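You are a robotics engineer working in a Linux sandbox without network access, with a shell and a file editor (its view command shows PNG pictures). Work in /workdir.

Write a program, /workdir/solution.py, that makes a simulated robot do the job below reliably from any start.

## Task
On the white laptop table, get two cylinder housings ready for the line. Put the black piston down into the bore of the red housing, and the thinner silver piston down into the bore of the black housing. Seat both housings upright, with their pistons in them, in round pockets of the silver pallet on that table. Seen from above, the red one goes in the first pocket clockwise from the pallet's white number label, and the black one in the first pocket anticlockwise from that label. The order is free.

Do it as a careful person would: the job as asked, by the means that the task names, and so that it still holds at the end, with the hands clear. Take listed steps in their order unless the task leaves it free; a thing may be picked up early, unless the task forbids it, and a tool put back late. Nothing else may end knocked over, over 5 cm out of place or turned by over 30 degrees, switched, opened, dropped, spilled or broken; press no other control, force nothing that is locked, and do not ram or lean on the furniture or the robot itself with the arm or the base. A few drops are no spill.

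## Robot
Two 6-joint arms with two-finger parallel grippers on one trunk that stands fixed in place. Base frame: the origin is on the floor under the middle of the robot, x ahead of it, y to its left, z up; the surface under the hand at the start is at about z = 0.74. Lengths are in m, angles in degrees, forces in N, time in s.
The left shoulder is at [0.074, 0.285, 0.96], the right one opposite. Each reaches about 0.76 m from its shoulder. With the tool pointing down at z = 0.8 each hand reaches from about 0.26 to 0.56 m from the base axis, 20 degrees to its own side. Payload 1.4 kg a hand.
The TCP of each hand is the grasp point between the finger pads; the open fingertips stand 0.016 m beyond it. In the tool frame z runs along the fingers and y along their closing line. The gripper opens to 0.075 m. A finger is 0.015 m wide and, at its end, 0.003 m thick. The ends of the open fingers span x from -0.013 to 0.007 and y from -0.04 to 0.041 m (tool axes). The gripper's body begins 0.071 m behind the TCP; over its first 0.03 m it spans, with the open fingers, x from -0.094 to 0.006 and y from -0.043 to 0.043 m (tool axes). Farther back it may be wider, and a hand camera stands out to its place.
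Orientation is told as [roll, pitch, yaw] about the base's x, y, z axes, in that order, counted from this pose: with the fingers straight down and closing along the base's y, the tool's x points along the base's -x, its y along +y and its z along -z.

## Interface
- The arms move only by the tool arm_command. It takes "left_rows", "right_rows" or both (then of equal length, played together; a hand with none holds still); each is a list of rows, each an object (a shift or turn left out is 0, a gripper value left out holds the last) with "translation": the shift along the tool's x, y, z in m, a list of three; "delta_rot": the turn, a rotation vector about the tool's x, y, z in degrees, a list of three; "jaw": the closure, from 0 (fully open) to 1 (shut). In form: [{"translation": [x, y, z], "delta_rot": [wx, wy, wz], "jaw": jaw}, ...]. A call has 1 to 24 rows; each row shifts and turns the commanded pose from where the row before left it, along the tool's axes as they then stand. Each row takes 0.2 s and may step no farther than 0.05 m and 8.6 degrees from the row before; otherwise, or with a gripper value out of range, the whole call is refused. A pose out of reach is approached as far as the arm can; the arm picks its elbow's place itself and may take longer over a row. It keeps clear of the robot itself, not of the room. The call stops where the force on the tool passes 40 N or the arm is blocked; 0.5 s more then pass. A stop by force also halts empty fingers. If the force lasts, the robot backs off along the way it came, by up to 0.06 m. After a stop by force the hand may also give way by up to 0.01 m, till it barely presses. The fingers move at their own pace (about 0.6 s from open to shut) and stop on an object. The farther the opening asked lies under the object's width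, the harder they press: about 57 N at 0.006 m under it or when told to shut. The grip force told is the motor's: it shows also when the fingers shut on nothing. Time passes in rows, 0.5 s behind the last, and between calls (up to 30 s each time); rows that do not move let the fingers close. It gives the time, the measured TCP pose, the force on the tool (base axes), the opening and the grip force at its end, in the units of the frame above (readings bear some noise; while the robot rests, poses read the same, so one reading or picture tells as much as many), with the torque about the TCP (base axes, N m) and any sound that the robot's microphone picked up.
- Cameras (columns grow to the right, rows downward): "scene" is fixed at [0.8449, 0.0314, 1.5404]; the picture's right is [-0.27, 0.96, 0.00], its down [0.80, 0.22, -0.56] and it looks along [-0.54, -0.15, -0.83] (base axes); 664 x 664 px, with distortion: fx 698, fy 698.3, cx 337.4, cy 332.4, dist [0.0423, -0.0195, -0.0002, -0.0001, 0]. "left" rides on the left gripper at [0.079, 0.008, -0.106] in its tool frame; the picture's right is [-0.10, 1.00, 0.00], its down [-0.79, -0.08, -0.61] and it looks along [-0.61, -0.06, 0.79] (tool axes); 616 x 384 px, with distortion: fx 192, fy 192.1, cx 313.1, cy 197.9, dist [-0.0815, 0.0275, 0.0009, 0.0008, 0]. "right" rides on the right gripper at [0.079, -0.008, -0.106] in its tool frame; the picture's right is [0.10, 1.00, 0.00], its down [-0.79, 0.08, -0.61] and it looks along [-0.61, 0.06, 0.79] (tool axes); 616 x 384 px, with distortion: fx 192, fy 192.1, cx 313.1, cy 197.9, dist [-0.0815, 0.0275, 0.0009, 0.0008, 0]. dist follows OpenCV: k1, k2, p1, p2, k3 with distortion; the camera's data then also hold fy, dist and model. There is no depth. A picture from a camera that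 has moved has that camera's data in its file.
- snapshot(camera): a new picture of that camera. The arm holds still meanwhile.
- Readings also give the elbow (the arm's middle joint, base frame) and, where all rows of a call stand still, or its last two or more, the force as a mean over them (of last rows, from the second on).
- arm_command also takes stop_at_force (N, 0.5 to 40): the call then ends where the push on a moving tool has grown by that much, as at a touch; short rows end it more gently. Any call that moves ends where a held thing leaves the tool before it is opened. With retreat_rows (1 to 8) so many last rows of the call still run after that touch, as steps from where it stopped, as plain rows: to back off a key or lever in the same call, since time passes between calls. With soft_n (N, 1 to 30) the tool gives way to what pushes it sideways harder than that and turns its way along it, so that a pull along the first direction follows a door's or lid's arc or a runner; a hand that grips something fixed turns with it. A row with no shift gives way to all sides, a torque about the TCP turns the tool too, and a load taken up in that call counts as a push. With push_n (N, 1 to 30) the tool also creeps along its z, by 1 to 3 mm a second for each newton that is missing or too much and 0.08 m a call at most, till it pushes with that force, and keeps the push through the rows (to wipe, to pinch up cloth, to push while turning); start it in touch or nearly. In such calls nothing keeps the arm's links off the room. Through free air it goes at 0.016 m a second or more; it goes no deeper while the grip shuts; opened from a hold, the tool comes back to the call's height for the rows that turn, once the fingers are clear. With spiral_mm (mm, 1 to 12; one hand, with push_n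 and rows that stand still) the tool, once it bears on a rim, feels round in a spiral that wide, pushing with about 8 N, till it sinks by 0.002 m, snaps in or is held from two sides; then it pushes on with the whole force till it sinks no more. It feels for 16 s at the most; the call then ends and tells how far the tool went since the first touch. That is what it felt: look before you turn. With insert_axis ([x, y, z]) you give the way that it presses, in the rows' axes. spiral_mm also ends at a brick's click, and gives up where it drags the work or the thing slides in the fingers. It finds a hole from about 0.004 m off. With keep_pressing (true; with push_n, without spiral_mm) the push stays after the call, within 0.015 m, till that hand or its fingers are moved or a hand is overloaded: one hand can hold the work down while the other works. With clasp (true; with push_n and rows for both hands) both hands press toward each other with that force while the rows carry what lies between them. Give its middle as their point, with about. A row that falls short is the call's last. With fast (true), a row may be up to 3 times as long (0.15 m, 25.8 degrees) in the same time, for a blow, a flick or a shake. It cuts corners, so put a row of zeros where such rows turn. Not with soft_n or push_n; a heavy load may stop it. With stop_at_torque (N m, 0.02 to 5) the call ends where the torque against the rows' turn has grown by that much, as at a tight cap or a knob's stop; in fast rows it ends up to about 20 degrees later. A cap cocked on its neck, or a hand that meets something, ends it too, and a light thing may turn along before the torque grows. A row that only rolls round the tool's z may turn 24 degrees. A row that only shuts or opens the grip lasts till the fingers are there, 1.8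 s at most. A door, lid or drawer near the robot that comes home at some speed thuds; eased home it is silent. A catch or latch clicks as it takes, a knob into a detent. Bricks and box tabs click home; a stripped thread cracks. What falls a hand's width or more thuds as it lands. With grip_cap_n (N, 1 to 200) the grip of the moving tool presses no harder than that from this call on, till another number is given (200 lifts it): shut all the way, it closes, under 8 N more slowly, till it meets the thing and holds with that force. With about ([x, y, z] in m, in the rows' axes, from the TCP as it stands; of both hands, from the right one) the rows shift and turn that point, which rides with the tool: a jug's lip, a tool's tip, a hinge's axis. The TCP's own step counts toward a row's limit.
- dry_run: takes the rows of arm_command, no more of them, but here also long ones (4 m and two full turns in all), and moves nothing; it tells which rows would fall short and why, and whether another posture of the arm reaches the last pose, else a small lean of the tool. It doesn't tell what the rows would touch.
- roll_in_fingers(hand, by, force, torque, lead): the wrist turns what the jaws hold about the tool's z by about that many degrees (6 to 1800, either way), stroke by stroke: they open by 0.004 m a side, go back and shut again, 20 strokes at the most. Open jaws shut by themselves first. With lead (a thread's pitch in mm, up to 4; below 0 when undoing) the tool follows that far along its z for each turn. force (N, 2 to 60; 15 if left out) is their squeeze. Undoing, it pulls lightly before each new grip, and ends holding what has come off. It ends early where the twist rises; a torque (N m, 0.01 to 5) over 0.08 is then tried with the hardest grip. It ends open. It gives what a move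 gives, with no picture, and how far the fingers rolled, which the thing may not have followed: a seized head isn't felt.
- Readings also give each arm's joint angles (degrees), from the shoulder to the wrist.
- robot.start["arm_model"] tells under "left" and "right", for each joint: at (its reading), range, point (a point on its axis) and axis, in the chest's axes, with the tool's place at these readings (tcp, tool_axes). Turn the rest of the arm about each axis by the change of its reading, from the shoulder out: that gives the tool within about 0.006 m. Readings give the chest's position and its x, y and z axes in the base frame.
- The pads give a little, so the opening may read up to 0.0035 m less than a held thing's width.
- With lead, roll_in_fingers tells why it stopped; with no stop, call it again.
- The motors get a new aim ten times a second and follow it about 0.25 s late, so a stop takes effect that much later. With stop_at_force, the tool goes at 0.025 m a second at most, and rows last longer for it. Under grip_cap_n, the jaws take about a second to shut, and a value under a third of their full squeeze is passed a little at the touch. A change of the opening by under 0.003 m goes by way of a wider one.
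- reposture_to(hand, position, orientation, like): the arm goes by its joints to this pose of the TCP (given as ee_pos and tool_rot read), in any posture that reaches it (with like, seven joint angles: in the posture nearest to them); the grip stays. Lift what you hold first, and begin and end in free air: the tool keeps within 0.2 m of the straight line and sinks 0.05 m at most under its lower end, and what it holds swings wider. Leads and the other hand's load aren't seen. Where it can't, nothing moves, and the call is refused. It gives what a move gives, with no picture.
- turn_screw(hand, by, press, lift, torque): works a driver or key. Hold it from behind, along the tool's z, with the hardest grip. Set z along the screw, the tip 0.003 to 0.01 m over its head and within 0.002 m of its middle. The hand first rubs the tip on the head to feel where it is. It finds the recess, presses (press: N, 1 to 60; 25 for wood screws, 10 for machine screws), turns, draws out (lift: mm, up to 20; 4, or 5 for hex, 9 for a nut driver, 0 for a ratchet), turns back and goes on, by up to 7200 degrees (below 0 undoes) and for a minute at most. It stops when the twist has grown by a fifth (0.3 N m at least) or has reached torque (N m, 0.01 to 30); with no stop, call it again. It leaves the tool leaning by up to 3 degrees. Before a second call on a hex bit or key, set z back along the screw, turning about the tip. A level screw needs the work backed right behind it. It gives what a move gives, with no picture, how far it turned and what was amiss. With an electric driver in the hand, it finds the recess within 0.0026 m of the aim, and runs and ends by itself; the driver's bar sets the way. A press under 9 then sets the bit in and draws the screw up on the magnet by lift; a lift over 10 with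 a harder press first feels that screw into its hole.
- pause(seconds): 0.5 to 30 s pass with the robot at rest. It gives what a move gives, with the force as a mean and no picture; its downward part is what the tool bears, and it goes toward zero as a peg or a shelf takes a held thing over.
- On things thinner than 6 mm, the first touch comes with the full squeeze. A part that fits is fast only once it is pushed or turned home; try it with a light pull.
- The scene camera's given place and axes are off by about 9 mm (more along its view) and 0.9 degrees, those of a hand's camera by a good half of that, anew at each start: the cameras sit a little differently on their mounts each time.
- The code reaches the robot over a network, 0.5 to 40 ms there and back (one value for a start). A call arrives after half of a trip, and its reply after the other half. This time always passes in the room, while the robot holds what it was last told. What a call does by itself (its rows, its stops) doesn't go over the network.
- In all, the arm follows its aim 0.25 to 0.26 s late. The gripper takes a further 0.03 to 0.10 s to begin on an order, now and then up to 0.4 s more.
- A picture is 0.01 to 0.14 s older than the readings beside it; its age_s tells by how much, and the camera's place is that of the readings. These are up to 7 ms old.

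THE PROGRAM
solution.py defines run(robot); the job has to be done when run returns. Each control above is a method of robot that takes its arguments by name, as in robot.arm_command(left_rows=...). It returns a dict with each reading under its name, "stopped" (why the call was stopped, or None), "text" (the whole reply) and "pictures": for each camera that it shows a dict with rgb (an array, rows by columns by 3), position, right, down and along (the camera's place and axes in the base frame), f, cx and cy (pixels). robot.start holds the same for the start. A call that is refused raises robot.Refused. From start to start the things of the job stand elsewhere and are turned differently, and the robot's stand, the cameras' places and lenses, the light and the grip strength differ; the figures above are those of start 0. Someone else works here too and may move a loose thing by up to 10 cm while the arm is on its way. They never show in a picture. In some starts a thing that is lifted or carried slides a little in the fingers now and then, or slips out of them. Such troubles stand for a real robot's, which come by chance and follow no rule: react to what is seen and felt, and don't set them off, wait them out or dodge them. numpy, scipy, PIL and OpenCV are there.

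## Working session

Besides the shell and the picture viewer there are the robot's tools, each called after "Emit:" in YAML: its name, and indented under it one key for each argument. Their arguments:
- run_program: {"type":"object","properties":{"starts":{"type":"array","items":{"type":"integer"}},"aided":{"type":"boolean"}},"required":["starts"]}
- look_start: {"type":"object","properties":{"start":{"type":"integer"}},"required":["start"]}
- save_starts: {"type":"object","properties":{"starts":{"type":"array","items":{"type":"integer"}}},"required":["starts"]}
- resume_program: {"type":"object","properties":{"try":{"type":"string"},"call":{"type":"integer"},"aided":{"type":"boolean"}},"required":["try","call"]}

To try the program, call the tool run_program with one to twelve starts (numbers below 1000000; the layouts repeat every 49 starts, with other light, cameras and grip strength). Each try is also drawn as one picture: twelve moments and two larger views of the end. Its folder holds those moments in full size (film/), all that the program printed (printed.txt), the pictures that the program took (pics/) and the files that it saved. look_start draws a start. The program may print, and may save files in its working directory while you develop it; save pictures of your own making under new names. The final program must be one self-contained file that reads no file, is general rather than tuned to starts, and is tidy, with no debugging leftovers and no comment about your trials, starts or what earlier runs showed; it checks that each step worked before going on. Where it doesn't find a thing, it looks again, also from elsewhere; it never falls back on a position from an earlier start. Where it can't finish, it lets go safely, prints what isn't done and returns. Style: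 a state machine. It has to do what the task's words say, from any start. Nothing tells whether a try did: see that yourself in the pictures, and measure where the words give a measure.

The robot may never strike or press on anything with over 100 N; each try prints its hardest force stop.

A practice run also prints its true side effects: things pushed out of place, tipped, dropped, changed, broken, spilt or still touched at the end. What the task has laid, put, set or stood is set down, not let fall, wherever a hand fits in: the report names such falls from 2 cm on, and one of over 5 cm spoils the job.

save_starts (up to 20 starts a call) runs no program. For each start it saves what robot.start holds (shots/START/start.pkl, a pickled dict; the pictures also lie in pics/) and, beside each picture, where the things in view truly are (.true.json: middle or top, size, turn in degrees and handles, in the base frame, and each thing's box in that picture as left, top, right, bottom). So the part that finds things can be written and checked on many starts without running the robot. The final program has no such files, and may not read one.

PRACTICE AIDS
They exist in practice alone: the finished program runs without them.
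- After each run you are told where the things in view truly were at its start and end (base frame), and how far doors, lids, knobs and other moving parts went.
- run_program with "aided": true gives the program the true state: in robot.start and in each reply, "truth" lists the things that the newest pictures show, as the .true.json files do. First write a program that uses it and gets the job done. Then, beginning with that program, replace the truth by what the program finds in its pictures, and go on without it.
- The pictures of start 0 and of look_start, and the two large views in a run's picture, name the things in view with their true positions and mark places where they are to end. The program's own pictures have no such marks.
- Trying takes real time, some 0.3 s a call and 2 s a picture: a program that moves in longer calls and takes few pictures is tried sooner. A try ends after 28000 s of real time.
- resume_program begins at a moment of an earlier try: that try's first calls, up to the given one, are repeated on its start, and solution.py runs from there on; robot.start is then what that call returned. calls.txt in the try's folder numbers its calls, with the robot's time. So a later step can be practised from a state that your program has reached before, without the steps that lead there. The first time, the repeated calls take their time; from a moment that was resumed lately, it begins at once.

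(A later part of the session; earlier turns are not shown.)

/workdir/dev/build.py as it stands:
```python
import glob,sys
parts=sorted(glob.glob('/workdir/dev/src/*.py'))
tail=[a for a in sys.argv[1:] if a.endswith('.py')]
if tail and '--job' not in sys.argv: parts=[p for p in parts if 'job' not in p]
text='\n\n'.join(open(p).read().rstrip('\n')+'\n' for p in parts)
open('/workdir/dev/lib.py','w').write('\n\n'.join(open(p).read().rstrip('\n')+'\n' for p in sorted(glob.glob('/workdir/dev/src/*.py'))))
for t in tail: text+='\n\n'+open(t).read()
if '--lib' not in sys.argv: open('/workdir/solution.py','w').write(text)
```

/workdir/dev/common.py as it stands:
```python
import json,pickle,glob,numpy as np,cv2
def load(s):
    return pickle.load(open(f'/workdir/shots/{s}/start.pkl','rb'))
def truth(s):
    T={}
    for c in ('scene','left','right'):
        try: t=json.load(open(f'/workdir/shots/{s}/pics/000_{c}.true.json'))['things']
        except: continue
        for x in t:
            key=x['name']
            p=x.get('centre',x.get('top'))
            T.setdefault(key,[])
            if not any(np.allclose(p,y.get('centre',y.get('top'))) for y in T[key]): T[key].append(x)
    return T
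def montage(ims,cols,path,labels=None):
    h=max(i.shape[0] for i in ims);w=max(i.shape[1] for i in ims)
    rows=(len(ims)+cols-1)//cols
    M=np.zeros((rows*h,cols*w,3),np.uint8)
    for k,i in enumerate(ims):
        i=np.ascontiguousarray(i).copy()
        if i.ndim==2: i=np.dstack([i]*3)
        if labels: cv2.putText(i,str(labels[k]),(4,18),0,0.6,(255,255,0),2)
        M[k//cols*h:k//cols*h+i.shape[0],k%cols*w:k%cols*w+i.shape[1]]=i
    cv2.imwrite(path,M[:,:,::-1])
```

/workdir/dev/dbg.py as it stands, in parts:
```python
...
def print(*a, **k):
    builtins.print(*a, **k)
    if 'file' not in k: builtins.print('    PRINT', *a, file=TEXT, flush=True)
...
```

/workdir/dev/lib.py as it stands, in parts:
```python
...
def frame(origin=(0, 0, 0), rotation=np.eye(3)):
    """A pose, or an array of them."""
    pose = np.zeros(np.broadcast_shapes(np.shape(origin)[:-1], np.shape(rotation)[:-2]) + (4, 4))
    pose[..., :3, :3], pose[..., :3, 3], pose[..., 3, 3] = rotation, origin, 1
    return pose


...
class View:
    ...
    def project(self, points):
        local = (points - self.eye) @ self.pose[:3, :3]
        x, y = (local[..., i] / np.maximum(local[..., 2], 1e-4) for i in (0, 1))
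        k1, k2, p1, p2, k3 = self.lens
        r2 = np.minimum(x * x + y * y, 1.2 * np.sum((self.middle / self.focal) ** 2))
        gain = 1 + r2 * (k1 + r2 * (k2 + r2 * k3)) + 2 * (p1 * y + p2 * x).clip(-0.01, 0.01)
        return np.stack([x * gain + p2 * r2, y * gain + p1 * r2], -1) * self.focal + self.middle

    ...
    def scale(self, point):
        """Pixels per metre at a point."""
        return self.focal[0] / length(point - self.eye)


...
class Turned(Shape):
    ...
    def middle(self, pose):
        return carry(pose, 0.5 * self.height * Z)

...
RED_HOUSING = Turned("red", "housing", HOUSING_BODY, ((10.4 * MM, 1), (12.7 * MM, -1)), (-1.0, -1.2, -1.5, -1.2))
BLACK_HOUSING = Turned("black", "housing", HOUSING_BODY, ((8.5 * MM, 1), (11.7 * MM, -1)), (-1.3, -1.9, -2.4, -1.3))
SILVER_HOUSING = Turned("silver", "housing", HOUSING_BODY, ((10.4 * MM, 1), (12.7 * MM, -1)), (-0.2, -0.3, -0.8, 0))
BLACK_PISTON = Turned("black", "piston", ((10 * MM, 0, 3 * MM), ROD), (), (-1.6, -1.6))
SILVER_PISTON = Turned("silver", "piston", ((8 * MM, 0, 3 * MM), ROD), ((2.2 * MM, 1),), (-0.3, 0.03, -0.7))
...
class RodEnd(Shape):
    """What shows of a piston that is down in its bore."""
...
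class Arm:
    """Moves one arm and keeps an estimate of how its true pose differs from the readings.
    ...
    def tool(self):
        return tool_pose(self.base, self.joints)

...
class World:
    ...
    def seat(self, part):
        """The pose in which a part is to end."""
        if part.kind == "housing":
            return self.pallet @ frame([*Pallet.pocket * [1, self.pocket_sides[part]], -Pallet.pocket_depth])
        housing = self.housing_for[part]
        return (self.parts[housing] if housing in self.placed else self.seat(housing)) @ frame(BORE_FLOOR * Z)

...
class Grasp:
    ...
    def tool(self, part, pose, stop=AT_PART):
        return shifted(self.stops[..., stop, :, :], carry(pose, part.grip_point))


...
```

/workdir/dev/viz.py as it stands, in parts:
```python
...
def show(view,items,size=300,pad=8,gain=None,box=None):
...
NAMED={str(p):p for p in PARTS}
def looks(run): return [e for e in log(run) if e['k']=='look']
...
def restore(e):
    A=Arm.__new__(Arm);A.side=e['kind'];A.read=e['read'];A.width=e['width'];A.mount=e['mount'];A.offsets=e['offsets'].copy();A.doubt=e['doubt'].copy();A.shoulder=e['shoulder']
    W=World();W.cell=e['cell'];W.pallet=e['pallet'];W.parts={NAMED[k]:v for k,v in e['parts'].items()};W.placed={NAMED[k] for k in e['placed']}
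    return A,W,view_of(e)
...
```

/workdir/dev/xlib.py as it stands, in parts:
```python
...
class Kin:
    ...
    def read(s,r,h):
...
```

```bash
cd /workdir/dev; cat src/40_arm.py; cat dbg.py; cat flow.sh brief.sh slides.sh; ls runs 2>/dev/null | tail -3; ls /workdir/runs | tail -14
```

```text
# ---------------------------------------------------------------- one arm

FULL_OPEN = 0.075
GRIP_FORCE = 30
ROW_SHIFT, ROW_TURN, ROWS_A_CALL = 0.04, 8 * DEG, 24
STICTION = np.array([0.22, 0.7, 0.6, 0.4, 0.3, 0.25]) * DEG     # how far a joint trails its aim
OFFSET_DRIFT, DRIFT_SPAN = 1 * DEG, 50 * DEG                    # how much the offsets change, over how far a move
MOST_DROOP, MOST_SHORTFALL = 1.5 * DEG, 25 * MM                 # of a joint and of the tool, with nothing in the way
SWING, WRIST_YAW, ROLL = 0, 4, 5


class Interrupted(Exception):
    """A move ended early: the arm met something, fell short or lost what it held."""


class Arm:
    """Moves one arm and keeps an estimate of how its true pose differs from the readings.

    `offsets` holds what is to be added to the six joint readings and to the x and y of the shoulder, `doubt` their
    covariance. They change with the posture, so away from the last picture they fall back to their usual values.
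    """

    def __init__(self, robot, side):
        self.robot, self.side = robot, side
        self.shoulder = np.array([*robot.start["arm_model"][side]["point"][0][:2], SHOULDER_Z])
        self.take(robot.start)
        self.aim, self.droop = self.read.copy(), np.zeros(6)
        self.mount = inverse(tool_pose(self.shoulder, self.read)) @ camera_pose(robot.start["pictures"][side])
        self.offsets = np.zeros(8)
        self.doubt = np.diag([3 * DEG] * 6 + [0.015] * 2) ** 2
        self.usual_offsets, self.usual_doubt = self.offsets, self.doubt
        self.calibrated = False
        self.last_seen_at = self.read
        self.stopped_at = []

    def take(self, reply):
        roll, pitch, yaw = np.radians(reply[self.side + "_tool_rot"])
        rotation = turn(yaw * Z) @ turn(pitch * Y) @ turn(roll * X) @ TOOL_DOWN
        self.read = solve_joints(self.shoulder, frame(reply[self.side + "_ee_pos"], rotation), stretch=True)
        self.width, self.told_joints = reply[self.side + "_width"], list(reply[self.side + "_joint angles"])

    @property
    def base(self):
        return self.shoulder + [*self.offsets[6:], 0]

    @property
    def joints(self):
        return self.read + self.offsets[:6]

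    @property
    def tool(self):
        return tool_pose(self.base, self.joints)

    def posture(self, tool):
        """Joint angles for a pose of the tool, or for the nearest that the stretched arm reaches."""
        joints = solve_joints(self.base, tool, stretch=True)
        return np.clip(joints - self.offsets[:6], JOINT_LOW, JOINT_HIGH) + self.offsets[:6]

    def call(self, control, **arguments):
        try:
            reply = control(**arguments)
        except self.robot.Refused as refusal:
            raise Interrupted(str(refusal)) from refusal
        self.take(reply)
        if reply["stopped"] or "out of reach" in reply["text"]:
            self.aim = self.read
            self.stopped_at.append(self.joints)
            raise Interrupted(reply["stopped"] or "out of reach")

    def play(self, rows, **options):
        self.call(self.robot.arm_command, **{self.side + "_rows": rows}, **options)

    def anchor(self):
        """Command the tool's present pose outright. Rows count from the commanded pose, which a stop leaves unknown."""
        aim = np.clip(self.read + self.droop, JOINT_LOW, JOINT_HIGH)
        pose = tool_pose(self.shoulder, aim)
        angles = Rotation.from_matrix(pose[:3, :3] @ TOOL_DOWN.T).as_euler("xyz", degrees=True)
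        self.call(self.robot.reposture_to, hand=self.side, position=pose[:3, 3].tolist(), orientation=angles.tolist(),
                  like=self.told_joints)
        self.aim = aim

    def command(self, aims):
        """Play joint aims, one a row."""
        for first in range(0, len(aims), ROWS_A_CALL):
            batch = aims[first:first + ROWS_A_CALL]
            poses = [tool_pose(self.shoulder, aim) for aim in [self.aim, *batch]]
            steps = [inverse(before) @ after for before, after in zip(poses, poses[1:])]
            self.play([{"translation": step[:3, 3].tolist(), "delta_rot": (turn_of(step[:3, :3]) / DEG).tolist()} for step in steps])
            self.aim = batch[-1]

    def rows_to(self, start, end, pace):
        """Joint aims on the straight line between two postures, in steps that a row may take."""
        for count in itertools.count(1):
            aims = np.linspace(start, end, count + 1)
            origins, axes = link_frames(self.shoulder, aims)[-1]
            cosines = (np.sum(axes[1:] * axes[:-1], (1, 2)) - 1) / 2
            if length(np.diff(origins, axis=0)).max() <= pace * ROW_SHIFT and cosines.min() >= np.cos(pace * ROW_TURN):
                return list(aims[1:])

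    def travel(self, postures, pace, frozen=(), in_air=True):
        """Go through true postures, aiming past each by what the joints' friction holds back.

        In free air, what is missing at the end tells how far the joints droop there.
        """
        aims, start = [self.aim], self.joints
        for before, posture in zip([start, *postures], postures):
            aim = posture - self.offsets[:6] + self.droop + STICTION * np.tanh((posture - before) / (0.15 * DEG))
            aim[list(frozen)] = (self.read + self.droop)[list(frozen)]
            aims += self.rows_to(aims[-1], aim, pace)
        self.command(aims[1:])
        if in_air:
            if length((tool_pose(self.base, postures[-1]) - self.tool)[:3, 3]) > MOST_SHORTFALL:
                self.stopped_at.append(self.joints)
                raise Interrupted("something holds the arm back")
            moved = np.abs(postures[-1] - start) > 0.5 * DEG
            self.droop = (self.droop + 0.6 * moved * (postures[-1] - self.joints)).clip(-MOST_DROOP, MOST_DROOP)

    def move(self, tool, pace=0.3, in_air=True):
        """Take the tool to a pose nearby on a straight line."""
        start = self.tool
        shares = np.linspace(0, 1, int(length((tool - start)[:3, 3]) / 0.015) + 2)[1:]
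        self.travel([self.posture(between(start, tool, share)) for share in shares], pace, in_air=in_air)

    def home_in(self, tool, tolerance):
        """Move to a pose nearby, and once or twice again if the tool comes to rest off it."""
        for _ in range(3):
            if length(tool[:3, 3] - self.tool[:3, 3]) > tolerance:
                self.move(tool, 0.25)

    def rise(self, height):
        self.move(shifted(self.tool, height * Z), in_air=False)

    def nudge(self, point, goal, direction):
        """Bring a point of the tool frame level with a goal along one direction, by shaking a single joint."""
        at_rest = self.read + self.droop
        for _ in range(4):
            place = carry(self.tool, point)
            error = (goal - place) @ direction
            if abs(error) < 0.4 * MM:
                break
            joint = WRIST_YAW if abs(error) < 4 * MM else SWING
            step = error / (jacobian(self.base, self.joints, place)[:3, joint] @ direction)
            at_rest[joint] = self.read[joint] + self.droop[joint] + step
            swings = np.sign(step) * STICTION[joint] * np.array([3, -2.6, 2.3, -1.9, 1.6, -1.2, 0])
            self.command(list(at_rest + np.outer(swings, np.eye(6)[joint])))

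    def set_opening(self, opening):
        """Ease the joints' strain, so that nothing jerks, then move the fingers and wait for them."""
        self.command(self.rows_to(self.aim, self.read + self.droop, 0.5))
        row = {"jaw": float(np.clip(1 - opening / FULL_OPEN, 0, 1))}
        for _ in range(5):
            before = self.width
            self.play([row], grip_cap_n=GRIP_FORCE)
            if abs(self.width - opening) < 1.5 * MM or abs(self.width - before) < 0.4 * MM:
                break

    def keep_calibration(self):
        self.usual_offsets, self.usual_doubt = self.offsets, self.doubt + np.diag([OFFSET_DRIFT] * 6 + [0, 0]) ** 2
        self.calibrated = True

    def look(self):
        picture = self.robot.snapshot(camera=self.side)["pictures"][self.side]
        moved = length((self.read - self.last_seen_at) * [1, 1, 1, 1, 1, 0.5]) + 2 * DEG
        if self.calibrated:
            kept = np.exp(-0.5 * (moved / DRIFT_SPAN) ** 2)
            self.offsets = kept * self.offsets + (1 - kept) * self.usual_offsets
            self.doubt = kept ** 2 * self.doubt + (1 - kept ** 2) * self.usual_doubt
        else:
            self.doubt = self.doubt + np.diag([OFFSET_DRIFT * moved / DRIFT_SPAN] * 6 + [0, 0]) ** 2
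        self.last_seen_at = self.read
        view = View(picture, self.tool @ self.mount)
        Fingers(self.width).hide(view, self.tool)
        return view

    def would_show(self, points, opening):
        """Whether points of the tool frame would be in the hand's picture, with the fingers at this opening."""
        view = View(self.robot.start["pictures"][self.side], self.mount)
        Fingers(opening).hide(view, frame())
        return view.shows(view.project(points), 12)

    def correct(self, view, fit, truth, known, noise):
        """Improve the offsets by a fit whose true pose is known in some components of its twist.

        The view is moved with the arm, and the fit's pose is returned as it then stands.
        """
        seen = inverse(view.pose) @ fit.pose
        slopes = np.c_[jacobian(self.base, self.joints, fit.pose[:3, 3]), np.eye(6, 2)][known]
        spread = slopes @ self.doubt @ slopes.T + (fit.covariance + np.diag(noise) ** 2)[np.ix_(known, known)]
        gain = self.doubt @ slopes.T @ np.linalg.inv(spread)
        self.offsets = self.offsets + gain @ twist_between(fit.pose, truth)[known]
        self.doubt = self.doubt - gain @ slopes @ self.doubt
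        view.pose = self.tool @ self.mount
        return view.pose @ seen

    def find_mount(self, view):
        """Place the camera on the hand from where it sees the open fingers; whether they were clear."""
        fingers, bare = Fingers(self.width), copy.copy(view)
        bare.pose, bare.hidden = self.mount, 0 * view.hidden
        shifts = grid(span(0.016, MM), span(0.016, MM), span(0.012, 3 * MM)) @ self.mount[:3, :3].T
        guess, _ = best_shift(bare, fingers, frame(), shifts)
        fit = fit_outline(bare, fingers, guess, [0.01] * 3 + [0.3 * DEG] * 3, reach=3)
        if fit.support < 0.55:
            return False
        self.mount = inverse(fit.pose) @ self.mount
        view.pose, view.hidden = self.tool @ self.mount, bare.hidden
        fingers.hide(view, self.tool)
        return True
# ---- debugging tail
import pickle, time
np.set_printoptions(precision=1, suppress=True, linewidth=200)
LOG, TEXT, CUR = [], open('log.txt', 'w'), dict(t=0, truth=None, job=None, state='')
def say(*a): print(*a, file=TEXT, flush=True)
import builtins
def print(*a, **k):
    builtins.print(*a, **k)
    if 'file' not in k: builtins.print('    PRINT', *a, file=TEXT, flush=True)
def truth_of(p):
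    ts = CUR['truth'] or []
    get = lambda n: [t for t in ts if t['name'].startswith(n)]
    c = get({'black housing': 'small-bore housing', 'black piston': 'large piston', 'silver piston': 'small piston'}.get(str(p), 'large-bore housing'))
    k = get('fourth pocket' if p in (RED_HOUSING, BLACK_PISTON) else 'second pocket')
    if not c or not k: return ''
    t = min(c, key=lambda t: length(np.subtract(t['centre'], k[0]['top'])))
    return f"TRUE {(np.subtract(t['centre'], k[0]['top']) / MM).round()} t{t['tilt']}"
def keep(view, kind, **more):
    J = CUR['job']
    LOG.append(dict(k='look', n=sum(e['k'] == 'look' for e in LOG), kind=kind, state=CUR['state'], part=str(J.part), rgb=view.rgb.astype(np.uint8), t=CUR['t'],
                    view={k: x for k, x in vars(view).items() if k not in ('rgb', 'light', 'smoothed')}, parts={str(p): x for p, x in J.world.parts.items()},
                    pallet=J.world.pallet, cell=J.world.cell, hold=J.hold, truth=CUR['truth'], placed=[str(p) for p in J.world.placed], **more))
    say('    look', LOG[-1]['n'], kind)
class Spy:
    def __init__(s, robot): s.r = robot; s.start = robot.start; s.Refused = robot.Refused; s.calls = 0
    def __getattr__(s, name):
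        def call(**k):
            r = getattr(s.r, name)(**k); s.calls += 1
            CUR['t'] = r.get('time_s', CUR['t']); CUR['truth'] = r.get('truth', CUR['truth']); CUR['reply'] = r
            if name == 'reposture_to' and CUR['state'] != 'survey': say('    anchored', r['stopped'])
            if name == 'arm_command':
                side = 'left' if 'left_rows' in k else 'right'
                LOG.append(dict(k='cmd', call=s.calls, state=CUR['state'], rows=len(k[side + '_rows']), t=CUR['t'], f=r[side + '_contact_force'], pos=r[side + '_ee_pos'], w=r[side + '_width']))
                if r['stopped'] or 'out of reach' in r['text'] or 'sound' in r['text']: say('    STOP/SOUND', r['stopped'], [l for l in r['text'].split('\n') if 'reach' in l or 'sound' in l], r[side + '_contact_force'])
            return r
        return call
def wrap(cls, name, after=None, before=None):
    f = getattr(cls, name)
    def g(self, *a, **k):
        b = before and before(self, *a, **k)
        r = f(self, *a, **k)
        if after: after(r, b, self, *a, **k)
        return r
    g.__name__ = name; setattr(cls, name, g)
wrap(Arm, 'look', lambda v, b, A: keep(v, A.side, read=A.read, width=A.width, mount=A.mount, offsets=A.offsets, tool=A.tool, doubt=A.doubt.copy(), shoulder=A.shoulder))
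wrap(Job, 'scene_view', lambda v, b, J: keep(v, 'scene'))
def state_before(J, name):
    if name == 'land': say(f'    finger height {finger_height(J.hold)/MM:.1f}')
    CUR['state'] = name; say(f"{CUR['t']:6.1f} c{J.robot.calls} {name} {J.part} {J.arm.side[0]} w{J.arm.width/MM:.1f} q{(J.arm.read/DEG).round()} cpu{time.process_time():.0f}")
    if name == 'approach':
        T = J.grasp.tool(J.part, J.world.parts[J.part]); ax = J.world.parts[J.part][:3, 2]
        say(f'    grasp cost {J.grasp.cost:.1f} lean {lean_of(ax@T[:3,:3])/DEG:.0f} skew {np.arcsin(ax@T[:3,1])/DEG:.0f} far {(J.grasp.stops[0]-J.grasp.stops[2])[:3,3]/MM} at {J.world.parts[J.part][:3,3]/MM} tilt {tilt_of(J.world.parts[J.part])/DEG:.0f}')
    if name == 'grip': say('    grasp error (tool)', (J.arm.tool[:3, 3] - J.grasp.tool(J.part, J.world.parts[J.part])[:3, 3]) @ J.arm.tool[:3, :3] / MM)
    if name == 'land': say(f'    slide cost {J.step.cost:.1f} tilt {J.step.tilt/DEG:.0f} off', off(J), 'droop', J.arm.droop / DEG)
def off(J):
    u = heading(J.step.plane); return np.array([u, np.cross(Z, u), Z]) @ ((J.arm.tool @ J.hold)[:3, 3] - J.planner.entry(J.part)) / MM
for n in 'survey choose calibrate find_pallet search examine approach grip lift carry align land slide inspect put_aside recover give_up finish'.split():
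    wrap(Job, n, before=functools.partial(state_before, name=n))
wrap(Job, 'press', lambda r, b, J, *a: say('    pressed to', off(J), CUR['reply'][J.arm.side + '_contact_force']))
def travelled(r, b, A, postures, pace, frozen=(), in_air=True):
    e = length((tool_pose(A.base, postures[-1]) - A.tool)[:3, 3]) / MM
    LOG.append(dict(k='travel', state=CUR['state'], in_air=in_air, short=e, res=postures[-1] - A.joints, q=A.read, droop=A.droop))
    if in_air and e > 8: say(f'    short by {e:.0f}', (postures[-1] - A.joints) / DEG)
wrap(Arm, 'travel', travelled)
wrap(Arm, 'nudge', None, lambda A, *a: say('    before nudge', off(CUR['job'])))
wrap(Arm, 'find_mount', lambda r, b, A, v: say('    mount', r, A.mount[:3, 3] / MM))
wrap(Arm, 'correct', lambda r, b, A, v, fit, truth, known, noise: say(f'    correct sup {fit.support:.2f} ev {fit.evidence:.0f} dev', (twist_between(fit.pose, truth) * np.r_[[1e3] * 3, [57.3] * 3])[known], 'offs', A.offsets * np.r_[[57.3] * 6, 1e3, 1e3]))
wrap(Observer, 'pallet', lambda r, b, O, *a: say('    pallet', r, 'moved', (twist_between(b, O.world.pallet) * np.r_[[1e3] * 3, [57.3] * 3])[[0, 1, 5]]), lambda O, *a: O.world.pallet)
wrap(Observer, 'part', lambda r, b, O, v, p, *a, **k: say('    part', r, 'moved', (O.world.parts[p][:3, 3] - b[:3, 3]) / MM, f'tilt {tilt_of(O.world.parts[p])/DEG:.0f}'), lambda O, v, p, *a, **k: O.world.parts[p])
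wrap(Observer, 'hold', lambda r, b, O, v, p, h: say('    hold', r[:3, 3] / MM, f'lean {lean_of(r[:3,2])/DEG:.1f} change', (r[:3, 3] - h[:3, 3]) / MM, f'{(lean_of(r[:3,2])-lean_of(h[:3,2]))/DEG:.1f}', 'KEPT' if r is h else '', f'est {((O.arm.tool@r@frame(.5*p.height*Z))[:3,3]-O.world.seat(O.world.housing_for.get(p,p))[:3,3])/MM} t{tilt_of(O.arm.tool@r)/DEG:.0f}' if CUR['state'] == 'align' else '', truth_of(p) if CUR['state'] == 'align' else ''))
wrap(Observer, 'seating', lambda r, b, O, v, p: say(f'    seating {r[0]:.2f}', truth_of(p)))
wrap(Observer, 'housing', lambda r, b, O, v, p, *a: say('    housing', r, (O.world.parts[p][:3, 3] - O.world.seat(p)[:3, 3]) / MM, f'tilt {tilt_of(O.world.parts[p])/DEG:.1f}'))
wrap(Observer, 'piston_seated', lambda r, b, O, v, p: say('    piston', r, CUR['shift'], truth_of(p)))
def spy_fn(name, after):
    f = globals()[name]
    def g(*a, **k):
        r = f(*a, **k); after(r, *a, **k); return r
    globals()[name] = g
spy_fn('best_shift', lambda r, v, sh, g, s: isinstance(sh, RodEnd) and CUR.update(shift=((r[0][:3, 3] - g[:3, 3]) / MM, round(float(r[1]), 1))))
spy_fn('fit_part', lambda r, v, p, g, *a, **k: CUR['state'] not in ('survey', 'search') and say(f'      fit {p} x{len(g)}', r and f'merit {r.merit:.2f} sup {r.support:.2f} seen {r.seen:.2f} ev {r.evidence:.0f} z {r.pose[2,3]/MM:.1f} tilt {tilt_of(r.pose)/DEG:.1f}'))
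spy_fn('search_part', lambda r, v, p, c, h, fl, *a: r and r.merit > .5 and say(f'      search {p} floor {fl:.3f} merit {r.merit:.2f} sup {r.support:.2f}', r.pose[:3, 3] / MM, round(tilt_of(r.pose) / DEG)))
wrap(Observer, 'laptop', lambda r, b, O, v: say('    laptop moved', (twist_between(b, O.world.cell) * np.r_[[1e3] * 3, [57.3] * 3])[[0, 1, 5]]), lambda O, v: O.world.cell)
spy_fn('discover', lambda r, v, W, p, *a: say('    discover', p, r, r and W.parts[p][:3, 3] / MM, r and round(tilt_of(W.parts[p]) / DEG)))
spy_fn('search_pallet', lambda r, *a: say(f'    search_pallet {r.support:.2f}', r.pose[:3, 3] / MM, round(bearing(r.pose[:3, 0]) / DEG)))
def run(robot):
    J = CUR['job'] = Job(Spy(robot))
    try: J.run()
    except Exception:
        import traceback; say(traceback.format_exc()); raise
    finally: pickle.dump(LOG, open('log.pkl', 'wb'))
#!/bin/bash
# flow.sh run from_t to_t : compact state flow
grep -E "^ *[0-9.]+ c[0-9]+|seating|discover|PRINT|STOP|part False|pallet False|housing False|piston False" /workdir/runs/$1/log.txt | awk -v a=${2:-0} -v b=${3:-99999} '/^ *[0-9.]+ c[0-9]+/{t=$1} t>=a&&t<=b' | sed -E 's/ cpu[0-9]+//; s/ +/ /g; s/ w[0-9.]+ q.*//; s/^ //; s/\.[0-9] c[0-9]+ / /; s/housing/h/g; s/piston/p/g; s/black /b/g; s/silver /s/g; s/red /r/g; s/False False False/no/; s/moved.*//; s/\[ +/[/; s/discover [a-z]+/disc/' | awk '{printf "%s|", $0} END{print ""}'
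#!/bin/bash
# brief.sh run [from] [to] : states and outcomes only
grep -v -E "^    (look|correct|pallet True|mount|search_pallet)|^      fit" /workdir/runs/$1/log.txt | sed -n "${2:-1},${3:-400}p" | sed -E 's/ cpu[0-9]+//; s/ +/ /g' | cut -c1-130
#!/bin/bash
# one line per insertion
for r in "$@"; do echo "== $r"; awk '
/^ *[0-9.]+ c[0-9]+ land/ {if(l)print l; l=$4" "substr($5,1,1)" e"; s=$0; sub(/.*q\[/,"",s); split(s,q," "); l=l q[3]}
/slide cost/ {s=$0; sub(/.*tilt/,"t",s); sub(/droop.*/,"",s); sub(/off/,"",s); l=l" "s}
/pressed to/ {s=$0; sub(/.*pressed to /,"",s); sub(/\] \[.*/,"]",s); l=l">"s}
/^    seating/ {if(l){s=$0; sub(/ *seating/," S",s); l=l s}}
/^    piston/ {if(l){s=$0; sub(/ *piston/," P",s); gsub(/array|TRUE.*/,"",s); l=l s}}
/^ *[0-9.]+ c[0-9]+ (choose|align)/ {if(l)print l; l=""}
END{if(l)print l}' /workdir/runs/$r/log.txt | sed -E 's/ +/ /g; s/\[ /[/g; s/ \]/]/g; s/TRUE //g; s/\. / /g; s/\.\]/]/g'; done
019_start0
019_start26
020_start10
020_start11
020_start13
020_start14
020_start15
020_start17
020_start3
020_start4
020_start46
020_start47
020_start6
020_start7
```

```bash
cd /workdir/dev; ./flow.sh 020_start15; echo; ./flow.sh 020_start7; echo; ./flow.sh 020_start13; cat viz.py | head -80; cat crop.py
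```

```text
0 survey None r|disc True [659.8 -212.6 740. ] 0|disc True [391.2 -117.6 759.9] 90|disc True [549.4 -333.1 740. ] 0|disc True [554.4 -167.9 740. ] 0|disc True [594.4 -371.1 740. ] 0|7 choose None r|7 calibrate rh r|57 choose rh r|57 approach rh r|76 grip rh r|79 lift rh r|81 carry rh r|81 put_aside rh r|93 choose rh r|93 approach rh r|113 grip rh r|116 lift rh r|118 carry rh r|122 align rh r|128 land rh r|131 slide rh r|138 inspect rh r|seating 1.10 TRUE [0. -1. 12.] t0|139 choose rh r|181 calibrate bh l|197 choose bh l|197 approach bh l|240 grip bh l|244 lift bh l|246 carry bh l|254 align bh l|256 land bh l|258 slide bh l|266 inspect bh l|seating 0.77 TRUE [-1. 1. 12.] t180|PRINT the bh is not seated|270 choose bh l|270 examine bh l|277 choose bh l|277 approach bh l|285 choose bh l|285 examine bh l|297 choose bh l|297 approach bh l|305 choose bh l|305 examine bh l|317 choose bh l|317 approach bh l|324 choose bh l|324 examine bh l|337 choose bh l|337 approach bh l|344 choose bh l|344 examine bh l|356 choose bh l|356 approach bh l|363 choose bh l|363 examine bh l|374 choose bh l|374 approach bh l|381 choose bh l|381 give_up bh l|381 choose bh l|381 approach bp l|405 grip bp l|408 lift bp l|410 carry bp l|415 align bp l|419 land bp l|421 slide bp l|428 inspect bp l|seating 0.69 TRUE [-1. 0. 12.] t0|431 choose bp l|431 finish None l|PRINT Not done: the bh is not in its place.|PRINT Not done: the sp is not in its place.|

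0 survey None r|disc True [684.8 -189.3 740. ] 0|disc True [548. -261.2 740. ] 0|disc True [528.8 -345.1 740. ] 0|disc True [622.2 -162.6 740. ] 0|disc True [489.2 -281.2 740. ] 0|7 choose None r|7 calibrate bh r|55 choose bh r|55 approach bh r|79 grip bh r|82 lift bh r|84 carry bh r|89 align bh r|100 land bh r|101 slide bh r|108 inspect bh r|seating 0.77 TRUE [0. 1. 12.] t0|110 choose bh r|110 approach rh r|118 choose rh r|118 examine rh r|127 choose rh r|127 approach sp r|152 grip sp r|155 lift sp r|158 carry sp r|163 align sp r|166 land sp r|167 slide sp r|174 inspect sp r|seating 0.91 TRUE [0. 0. 12.] t0|176 choose sp r|176 search rh r|disc no|176 search rh r|disc True [718.8 -136.9 740. ] 0|182 choose rh r|182 examine rh r|186 choose rh r|186 search rh r|disc True [721.2 -131.5 740. ] 0|197 choose rh r|197 examine rh r|208 choose rh r|208 search rh r|disc no|213 search rh r|disc no|220 search rh r|disc True [720.9 -134.8 740. ] 0|227 choose rh r|227 examine rh r|231 choose rh r|231 search rh r|disc no|238 search rh r|disc no|242 search rh r|disc True [718. -140.6 740. ] 0|248 choose rh r|248 examine rh r|253 choose rh r|253 search rh r|disc no|263 search rh r|disc no|263 search rh r|disc True [720.8 -133.4 740. ] 0|274 choose rh r|274 examine rh r|277 choose rh r|277 search rh r|disc True [721.2 -131.5 740. ] 0|288 choose rh r|288 give_up rh r|288 choose rh r|288 finish None r|PRINT Not done: the rh is not in its place.|PRINT Not done: the bp is not in its place.|

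0 survey None r|disc True [620. -372.6 740. ] 0|disc True [534.2 -354.6 740. ] 0|disc True [530.5 -453.6 740. ] 0|disc True [679.2 -225.8 740. ] 0|disc True [560.2 -399.9 740. ] 0|8 choose None r|8 calibrate bh r|52 choose bh r|52 approach bh r|68 grip bh r|71 lift bh r|74 carry bh r|78 align bh r|85 land bh r|87 slide bh r|94 align bh r|101 land bh r|102 slide bh r|110 align bh r|116 land bh r|118 slide bh r|127 inspect bh r|seating -0.90 TRUE [-3. -3. 16.] t9|PRINT the bh is not seated|129 choose bh r|129 approach bh r|141 grip bh r|145 lift bh r|148 carry bh r|149 align bh r|152 land bh r|154 slide bh r|163 inspect bh r|seating 0.69 TRUE [0. 0. 12.] t0|165 choose bh r|165 approach rh r|180 grip rh r|184 lift rh r|186 carry rh r|191 align rh r|195 land rh r|196 slide rh r|203 inspect rh r|seating 0.68 TRUE [1. 1. 12.] t0|205 choose rh r|205 approach sp r|221 grip sp r|224 lift sp r|226 carry sp r|231 align sp r|235 land sp r|237 slide sp r|244 inspect sp r|seating 0.43 TRUE [0. 0. 12.] t0|246 choose sp r|246 approach bp r|261 grip bp r|264 lift bp r|267 carry bp r|271 align bp r|274 land bp r|276 slide bp r|283 inspect bp r|seating 0.60 TRUE [0. 0. 12.] t0|285 choose bp r|285 inspect sp r|seating 0.42 TRUE [0. 0. 12.] t0|289 choose sp r|289 finish None r|PRINT Done: both hs are in their pockets, each with its p.|
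from lib import *
from common import montage,load,truth
import pickle
np.set_printoptions(precision=2,suppress=True,linewidth=200)
def show(view,items,size=300,pad=8,gain=None,box=None):
    U=[];W=[]
    for shape,pose in items:
        e=shape.outline(carry(inverse(pose),view.eye));P,uv,n=in_picture(view,e,pose)
        off,st=nearest_steps(view.light@shape.channel,uv,n,e[:,9],1.5)
        U.append(uv);W.append(np.where(view.shows(uv),st**2/(st**2+shape.faint**2)/(1+(off/.375)**2),-1))
    uv=np.vstack(U);w=np.concatenate(W)
    c=(uv.min(0)+uv.max(0))/2;h=(uv.max(0)-uv.min(0)).max()/2+pad
    if box: c,h=np.array(box[:2]),box[2]
    z=size/(2*h);lo=c-h
    im=cv2.warpAffine(view.rgb,np.float32([[z,0,-lo[0]*z],[0,z,-lo[1]*z]]),(size,size),flags=cv2.INTER_CUBIC).clip(0,255)
    im=(255*(im/255)**.6 if gain is None else np.clip(150+(im/(np.median(im.reshape(-1,3),0)+1)-1)*150*gain,0,255)).astype(np.uint8)
    for a,k in zip(uv,w): cv2.circle(im,tuple(((a-lo)*z*8).clip(-1e5,1e5).astype(int)),8,(0,255,0) if k>.3 else (255,0,0) if k>=0 else (0,0,255),-1,cv2.LINE_AA,3)
    return im

def view_of(e):
    v=View.__new__(View);vars(v).update(e['view']);v.rgb=e['rgb'].astype(np.float32);v.light=(v.rgb/255)**GAMMA;v.smoothed=functools.cache(lambda c:cv2.GaussianBlur(v.rgb@np.float32(c),(0,0),.8));return v
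def log(run): return pickle.load(open(f'/workdir/runs/{run}/log.pkl','rb'))
NAMED={str(p):p for p in PARTS}
def looks(run): return [e for e in log(run) if e['k']=='look']
def tr(e,name,k=0):
    t=[t for t in e['truth'] if t['name']==name]
    return t[k] if len(t)>k else None
def restore(e):
    A=Arm.__new__(Arm);A.side=e['kind'];A.read=e['read'];A.width=e['width'];A.mount=e['mount'];A.offsets=e['offsets'].copy();A.doubt=e['doubt'].copy();A.shoulder=e['shoulder']
    W=World();W.cell=e['cell'];W.pallet=e['pallet'];W.parts={NAMED[k]:v for k,v in e['parts'].items()};W.placed={NAMED[k] for k in e['placed']}
    return A,W,view_of(e)
def true_part(e,part):
    ts=e['truth'] or []
    name={'black housing':'small-bore housing','black piston':'large piston','silver piston':'small piston'}.get(str(part),'large-bore housing')
    c=[t for t in ts if t['name']==name]
    if name=='large-bore housing':
        r=tr(e,'housing red')
        if r is None: return None if part==RED_HOUSING or len(c)!=1 else c[0]
        near=[t for t in c if length(np.subtract(t['centre'],r['top']))<.02]
        c=near if part==RED_HOUSING else [t for t in c if t not in near]
    return c[0] if c else None
# crop.py run:look[:r|b] ... : zoom on a pocket
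from viz import *
from PIL import Image
import sys
ims=[];lab=[]
for a in sys.argv[1:]:
    run,n,*w=a.split(':');e=looks(run)[int(n)];A,W,v=restore(e);part=NAMED.get(e['part']);h=W.housing_for.get(part,part)
    if w: h={'r':RED_HOUSING,'b':BLACK_HOUSING}[w[0]]
    c=carry(W.seat(h),.025*Z);uv=v.project(c);half=.042*v.scale(c)
    im=show(v,[(h.sunk,W.seat(h))][:0] or [(RodEnd(SILVER_PISTON),W.seat(h)@frame(-9*Z))],size=300,box=(*uv,half))
    ims.append(im[::-1,::-1]);lab.append(a[4:]+' '+e['state'][:4])
montage(ims,4,'/tmp/a.png',lab)
```

```bash
cd /workdir/dev; cat seg.sh; ./seg.sh 020_start15 197 300 | cut -c1-170
```

```text
#!/bin/bash
# seg.sh run from_t to_t : the log between two times
awk -v a=$2 -v b=$3 '/^ *[0-9.]+ c[0-9]+/{t=$1} t>=a&&t<=b' /workdir/runs/$1/log.txt | sed -E 's/ cpu[0-9]+//; s/ +/ /g; s/\[ /[/g; s/ \]/]/g; s/\. / /g' | cut -c1-150
 197.8 c82 choose black housing l w75.0 q[-25 42 71 60 -1 -17.]
 197.8 c82 approach black housing l w75.0 q[-25 42 71 60 -1 -17.]
 grasp cost 5.1 lean 60 skew 8 far [-7 12.7 58.2] at [391.2 -117.6 759.9] tilt 90
 look 19 left
 fit black housing x1 merit 1.13 sup 0.84 seen 1.00 ev 45 z 764.7 tilt 90.4
 fit black housing x1 merit 0.40 sup 0.12 seen 1.00 ev -7 z 738.8 tilt 2.4
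 fit black housing x48 merit 1.14 sup 0.86 seen 1.00 ev 47 z 764.7 tilt 91.4
 correct sup 0.84 ev 45 dev [-4.6] offs [0.8 0 0.9 1.1 0.7 -1.1 -0.8 5.7]
 part True moved [-1 -0.1 0.2] tilt 90
 look 20 left
 fit black housing x1 merit 1.09 sup 0.79 seen 1.00 ev 41 z 759.5 tilt 89.9
 correct sup 0.79 ev 41 dev [0.4] offs [0.8 -0 0.9 1.1 0.7 -1.1 -0.8 5.6]
 part True moved [-0.9 -1.1 -0.2] tilt 90
 look 21 left
 fit black housing x1 merit 1.08 sup 0.78 seen 1.00 ev 39 z 762.1 tilt 90.3
 correct sup 0.78 ev 39 dev [-2.] offs [0.7 0.2 0.7 1.2 0.7 -1.2 -1.1 6.1]
 part True moved [-1 -0.1 0.1] tilt 90
 240.8 c91 grip black housing l w57.9 q[-69 68 59 41 -34 83.]
 grasp error (tool) [-0.5 -1 1.6]
 244.3 c94 lift black housing l w39.4 q[-69 68 59 42 -34 83.]
 look 22 left
 hold [12.9 -0.1 20.1] lean 55.7 change [0.5 -0.1 4.1] -4.3 
 246.8 c97 carry black housing l w39.4 q[-69 58 66 45 -34 83.]
 254.4 c99 align black housing l w39.4 q[-13 13 136 -2 42 42.]
 look 23 left
 hold [13.6 0.4 19.4] lean 57.0 change [0.7 0.5 -0.6] 1.3 est [-3.2 2.3 47.9] t8 TRUE [-5 7 49.] t171
 correct sup 0.54 ev 113 dev [0.3 -0.4 0.4] offs [0.5 -0.3 0.7 1.2 0.9 -1.6 -0.2 7.2]
 pallet True moved [-0.7 -2 -0.]
 look 24 left
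 hold [14.2 0.4 18.8] lean 57.4 change [0.5 -0.1 -0.7] 0.4 est [-6.2 2 24.4] t8 TRUE [-7 4 25.] t172
 correct sup 0.55 ev 86 dev [0.8 0.1 -0.1] offs [0.5 -0.6 0.9 1.1 0.8 -1.6 0.3 7.1]
 pallet True moved [-1 0.8 -0.1]
 before nudge [-7.2 0.1 12.7]
 finger height 8.0
 256.4 c102 land black housing l w39.4 q[-13 18 140 -12 43 40.]
 slide cost 2.3 tilt 8 off [-7.2 0.1 12.7] droop [0 -0.4 -0.2 -0.2 0.1 0.]
 pressed to [-3.3 -1.1 3.8] [-1.4, 0.3, 3.8]
 258.6 c103 slide black housing l w39.4 q[-13 20 140 -15 44 40.]
 pressed to [6.3 -4.9 3.2] [-2.5, 1.8, 4.9]
 pressed to [6.4 -6.2 1.4] [2.0, -0.3, 0.9]
 266.0 c108 inspect black housing l w58.2 q[-13 13 143 -21 45 40.]
 look 25 left
 correct sup 0.71 ev 131 dev [-0.2 -0.2 -0.] offs [0.6 -0.5 0.9 0.9 0.8 -1.4 -0 6.4]
 pallet True moved [5 -4.3 1.2]
 fit black housing x7 merit 0.76 sup 0.40 seen 1.00 ev 17 z 777.0 tilt 0.6
 seating 0.77 TRUE [-1 1 12.] t180
 PRINT the black housing is not seated
 270.6 c110 choose black housing l w58.2 q[-31 21 113 24 -1 1.]
 270.6 c110 examine black housing l w58.2 q[-31 21 113 24 -1 1.]
 look 26 left
 correct sup 0.72 ev 135 dev [-0 0 0.1] offs [0.7 -0.5 0.9 1 0.8 -1.4 -0.1 6.3]
 pallet True moved [0.1 0.3 -0.1]
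 fit black housing x1 merit 1.12 sup 0.83 seen 1.00 ev 21 z 808.0 tilt 175.6
 part True moved [-1.7 1.5 -18.9] tilt 4
 laptop moved [-0.8 -6 -0.1]
 277.6 c112 choose black housing l w58.2 q[-31 27 97 44 -1 0.]
 277.6 c112 approach black housing l w58.2 q[-31 27 97 44 -1 0.]
 grasp cost 0.8 lean 0 skew 0 far [0.2 0.3 60.] at [375.5 129 783.1] tilt 4
 look 27 left
 correct sup 0.69 ev 128 dev [-0.5 -0.1 -0.1] offs [0.7 -0.3 0.8 0.8 0.8 -1.3 -0.5 6.]
 pallet True moved [-0.3 0.7 0.]
 fit black housing x1 merit 0.81 sup 0.38 seen 1.00 ev 14 z 779.4 tilt 2.9
 part True moved [0.8 0.4 21.3] tilt 177
 285.0 c116 choose black housing l w58.2 q[-30 38 80 65 -1 1.]
 285.0 c116 examine black housing l w58.2 q[-30 38 80 65 -1 1.]
 look 28 left
 correct sup 0.73 ev 136 dev [0.2 0.1 0.1] offs [0.7 -0.3 0.7 1.1 0.8 -1.3 -0.7 6.1]
 pallet True moved [0.1 -0.6 -0.1]
 fit black housing x1 merit 1.13 sup 0.83 seen 1.00 ev 22 z 806.7 tilt 174.9
 part True moved [-0.8 -0.2 -22.5] tilt 5
 laptop moved [-0 -1.8 -0.]
 297.7 c118 choose black housing l w58.2 q[-31 27 98 44 -1 0.]
 297.7 c118 approach black housing l w58.2 q[-31 27 98 44 -1 0.]
 grasp cost 0.8 lean 0 skew 0 far [-0 -0 60.] at [375.5 129.1 781.8] tilt 5
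 look 29 left
 correct sup 0.67 ev 121 dev [-0.7 -0.2 -0.3] offs [0.7 -0.1 0.5 0.8 0.7 -1.2 -1 6.1]
 pallet True moved [1.2 0.9 0.1]
 fit black housing x1 merit 0.82 sup 0.39 seen 1.00 ev 15 z 778.8 tilt 2.4
 part True moved [2.2 0.4 21.9] tilt 178
```

```bash
cd /workdir/dev; cat > v1.py <<'E'
# v1.py run:look:part ... zoom on a part
from viz import *
import sys
ims=[];lab=[]
for a in sys.argv[1:]:
    run,n,*w=a.split(':');e=looks(run)[int(n)];A,W,v=restore(e)
    part={'r':RED_HOUSING,'b':BLACK_HOUSING,'s':SILVER_HOUSING,'bp':BLACK_PISTON,'sp':SILVER_PISTON}[w[0]] if w else NAMED[e['part']]
    pose=W.parts.get(part) if part in W.parts else A.tool@e['hold'] if e['hold'] is not None else W.seat(part)
    c=part.middle(pose);uv=v.project(c);half=.04*v.scale(c)
    im=show(v,[(RodEnd(SILVER_PISTON),pose@frame(-9*Z))],size=300,box=(*uv,half))
    ims.append(im[::-1,::-1]);lab.append(a[4:]+' '+e['state'][:4])
montage(ims,4,'/tmp/a.png',lab)
E
python build.py --lib; python v1.py 020_start15:0:b 020_start15:19 020_start15:20 020_start15:21 020_start15:22 020_start15:23 020_start15:25 020_start15:26 020_start15:27; python - <<'E'
from viz import *
for r in ('020_start15',):
    e=looks(r)[0]
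    for t in e['truth']:
        if 'housing' in t['name']: print(t)
E
```

```text
{'name': 'housing red', 'top': [0.663, -0.218, 0.743], 'size': [0.021, 0.021], 'yaw': 17.0}
{'name': 'housing black', 'top': [0.377, -0.137, 0.76], 'size': [0.017, 0.017], 'yaw': -53.0}
{'name': 'large-bore housing', 'centre': [0.663, -0.218, 0.752], 'size': [0.04, 0.04, 0.025], 'yaw': 7.0, 'tilt': 0, 'foot_top_z': [0.74, 0.765]}
{'name': 'small-bore housing', 'centre': [0.385, -0.132, 0.76], 'size': [0.04, 0.04, 0.025], 'yaw': -53.0, 'tilt': 90, 'foot_top_z': [0.732, 0.788]}Traceback (most recent call last):
  File "/workdir/dev/v1.py", line 6, in <module>
    run,n,*w=a.split(':');e=looks(run)[int(n)];A,W,v=restore(e)
                                                     ~~~~~~~^^^
  File "/workdir/dev/viz.py", line 29, in restore
    A=Arm.__new__(Arm);A.side=e['kind'];A.read=e['read'];A.width=e['width'];A.mount=e['mount'];A.offsets=e['offsets'].copy();A.doubt=e['doubt'].copy();A.shoulder=e['shoulder']
                                               ~^^^^^^^^
KeyError: 'read'
```

View /tmp/a.png

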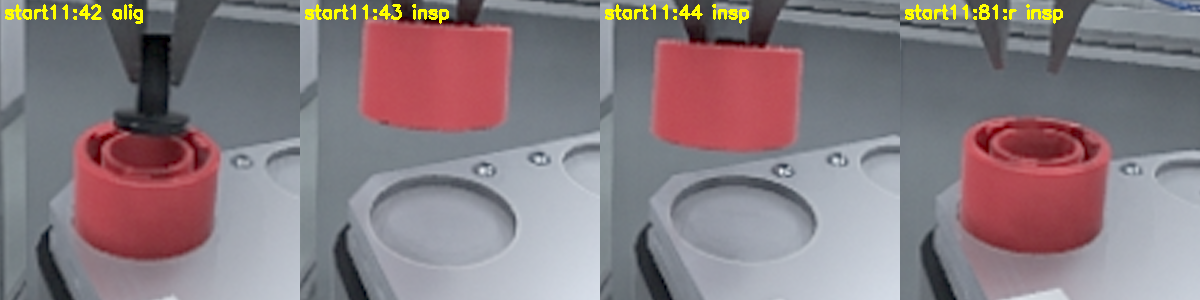

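```bash
cd /workdir/dev; python - <<'E'
s=open('viz.py').read()
s=s.replace("""    A=Arm.__new__(Arm);A.side=e['kind'];A.read""","""    A=Arm.__new__(Arm);A.side=e['kind']
    if 'read' in e: A.read""")
open('viz.py','w').write(s)
E
python v1.py 020_start15:0:b 020_start15:19 020_start15:20 020_start15:21 020_start15:22 020_start15:23 020_start15:25 020_start15:26 020_start15:27
```

```text
Traceback (most recent call last):
  File "/workdir/dev/v1.py", line 8, in <module>
    pose=W.parts.get(part) if part in W.parts else A.tool@e['hold'] if e['hold'] is not None else W.seat(part)
                                                                                                  ~~~~~~^^^^^^
  File "/workdir/dev/lib.py", line 1069, in seat
    return self.pallet @ frame([*Pallet.pocket * [1, self.pocket_sides[part]], -Pallet.pocket_depth])
           ~~~~~~~~~~~~^~~~~~~~~~~~~~~~~~~~~~~~~~~~~~~~~~~~~~~~~~~~~~~~~~~~~~~~~~~~~~~~~~~~~~~~~~~~~~
ValueError: matmul: Input operand 0 does not have enough dimensions (has 0, gufunc core with signature (n?,k),(k,m?)->(n?,m?) requires 1)
```

View /tmp/a.png

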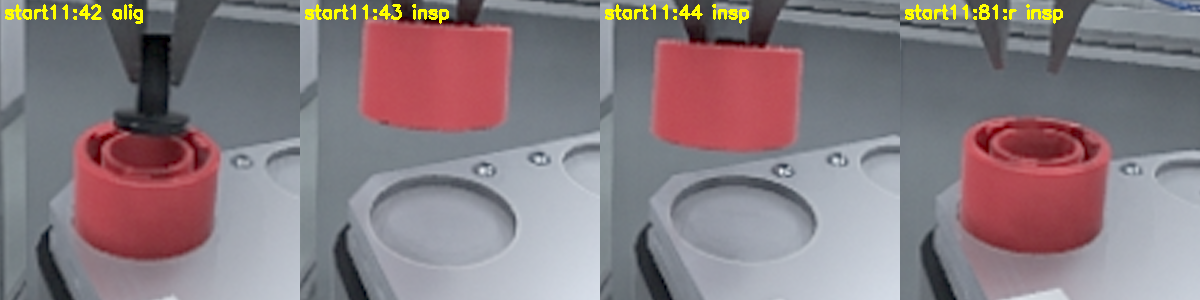

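```bash
cd /workdir/dev; python v1.py 020_start15:19 020_start15:20 020_start15:21 020_start15:22 020_start15:23 020_start15:25 020_start15:26 020_start15:27 && echo ok
```

```text
ok
```

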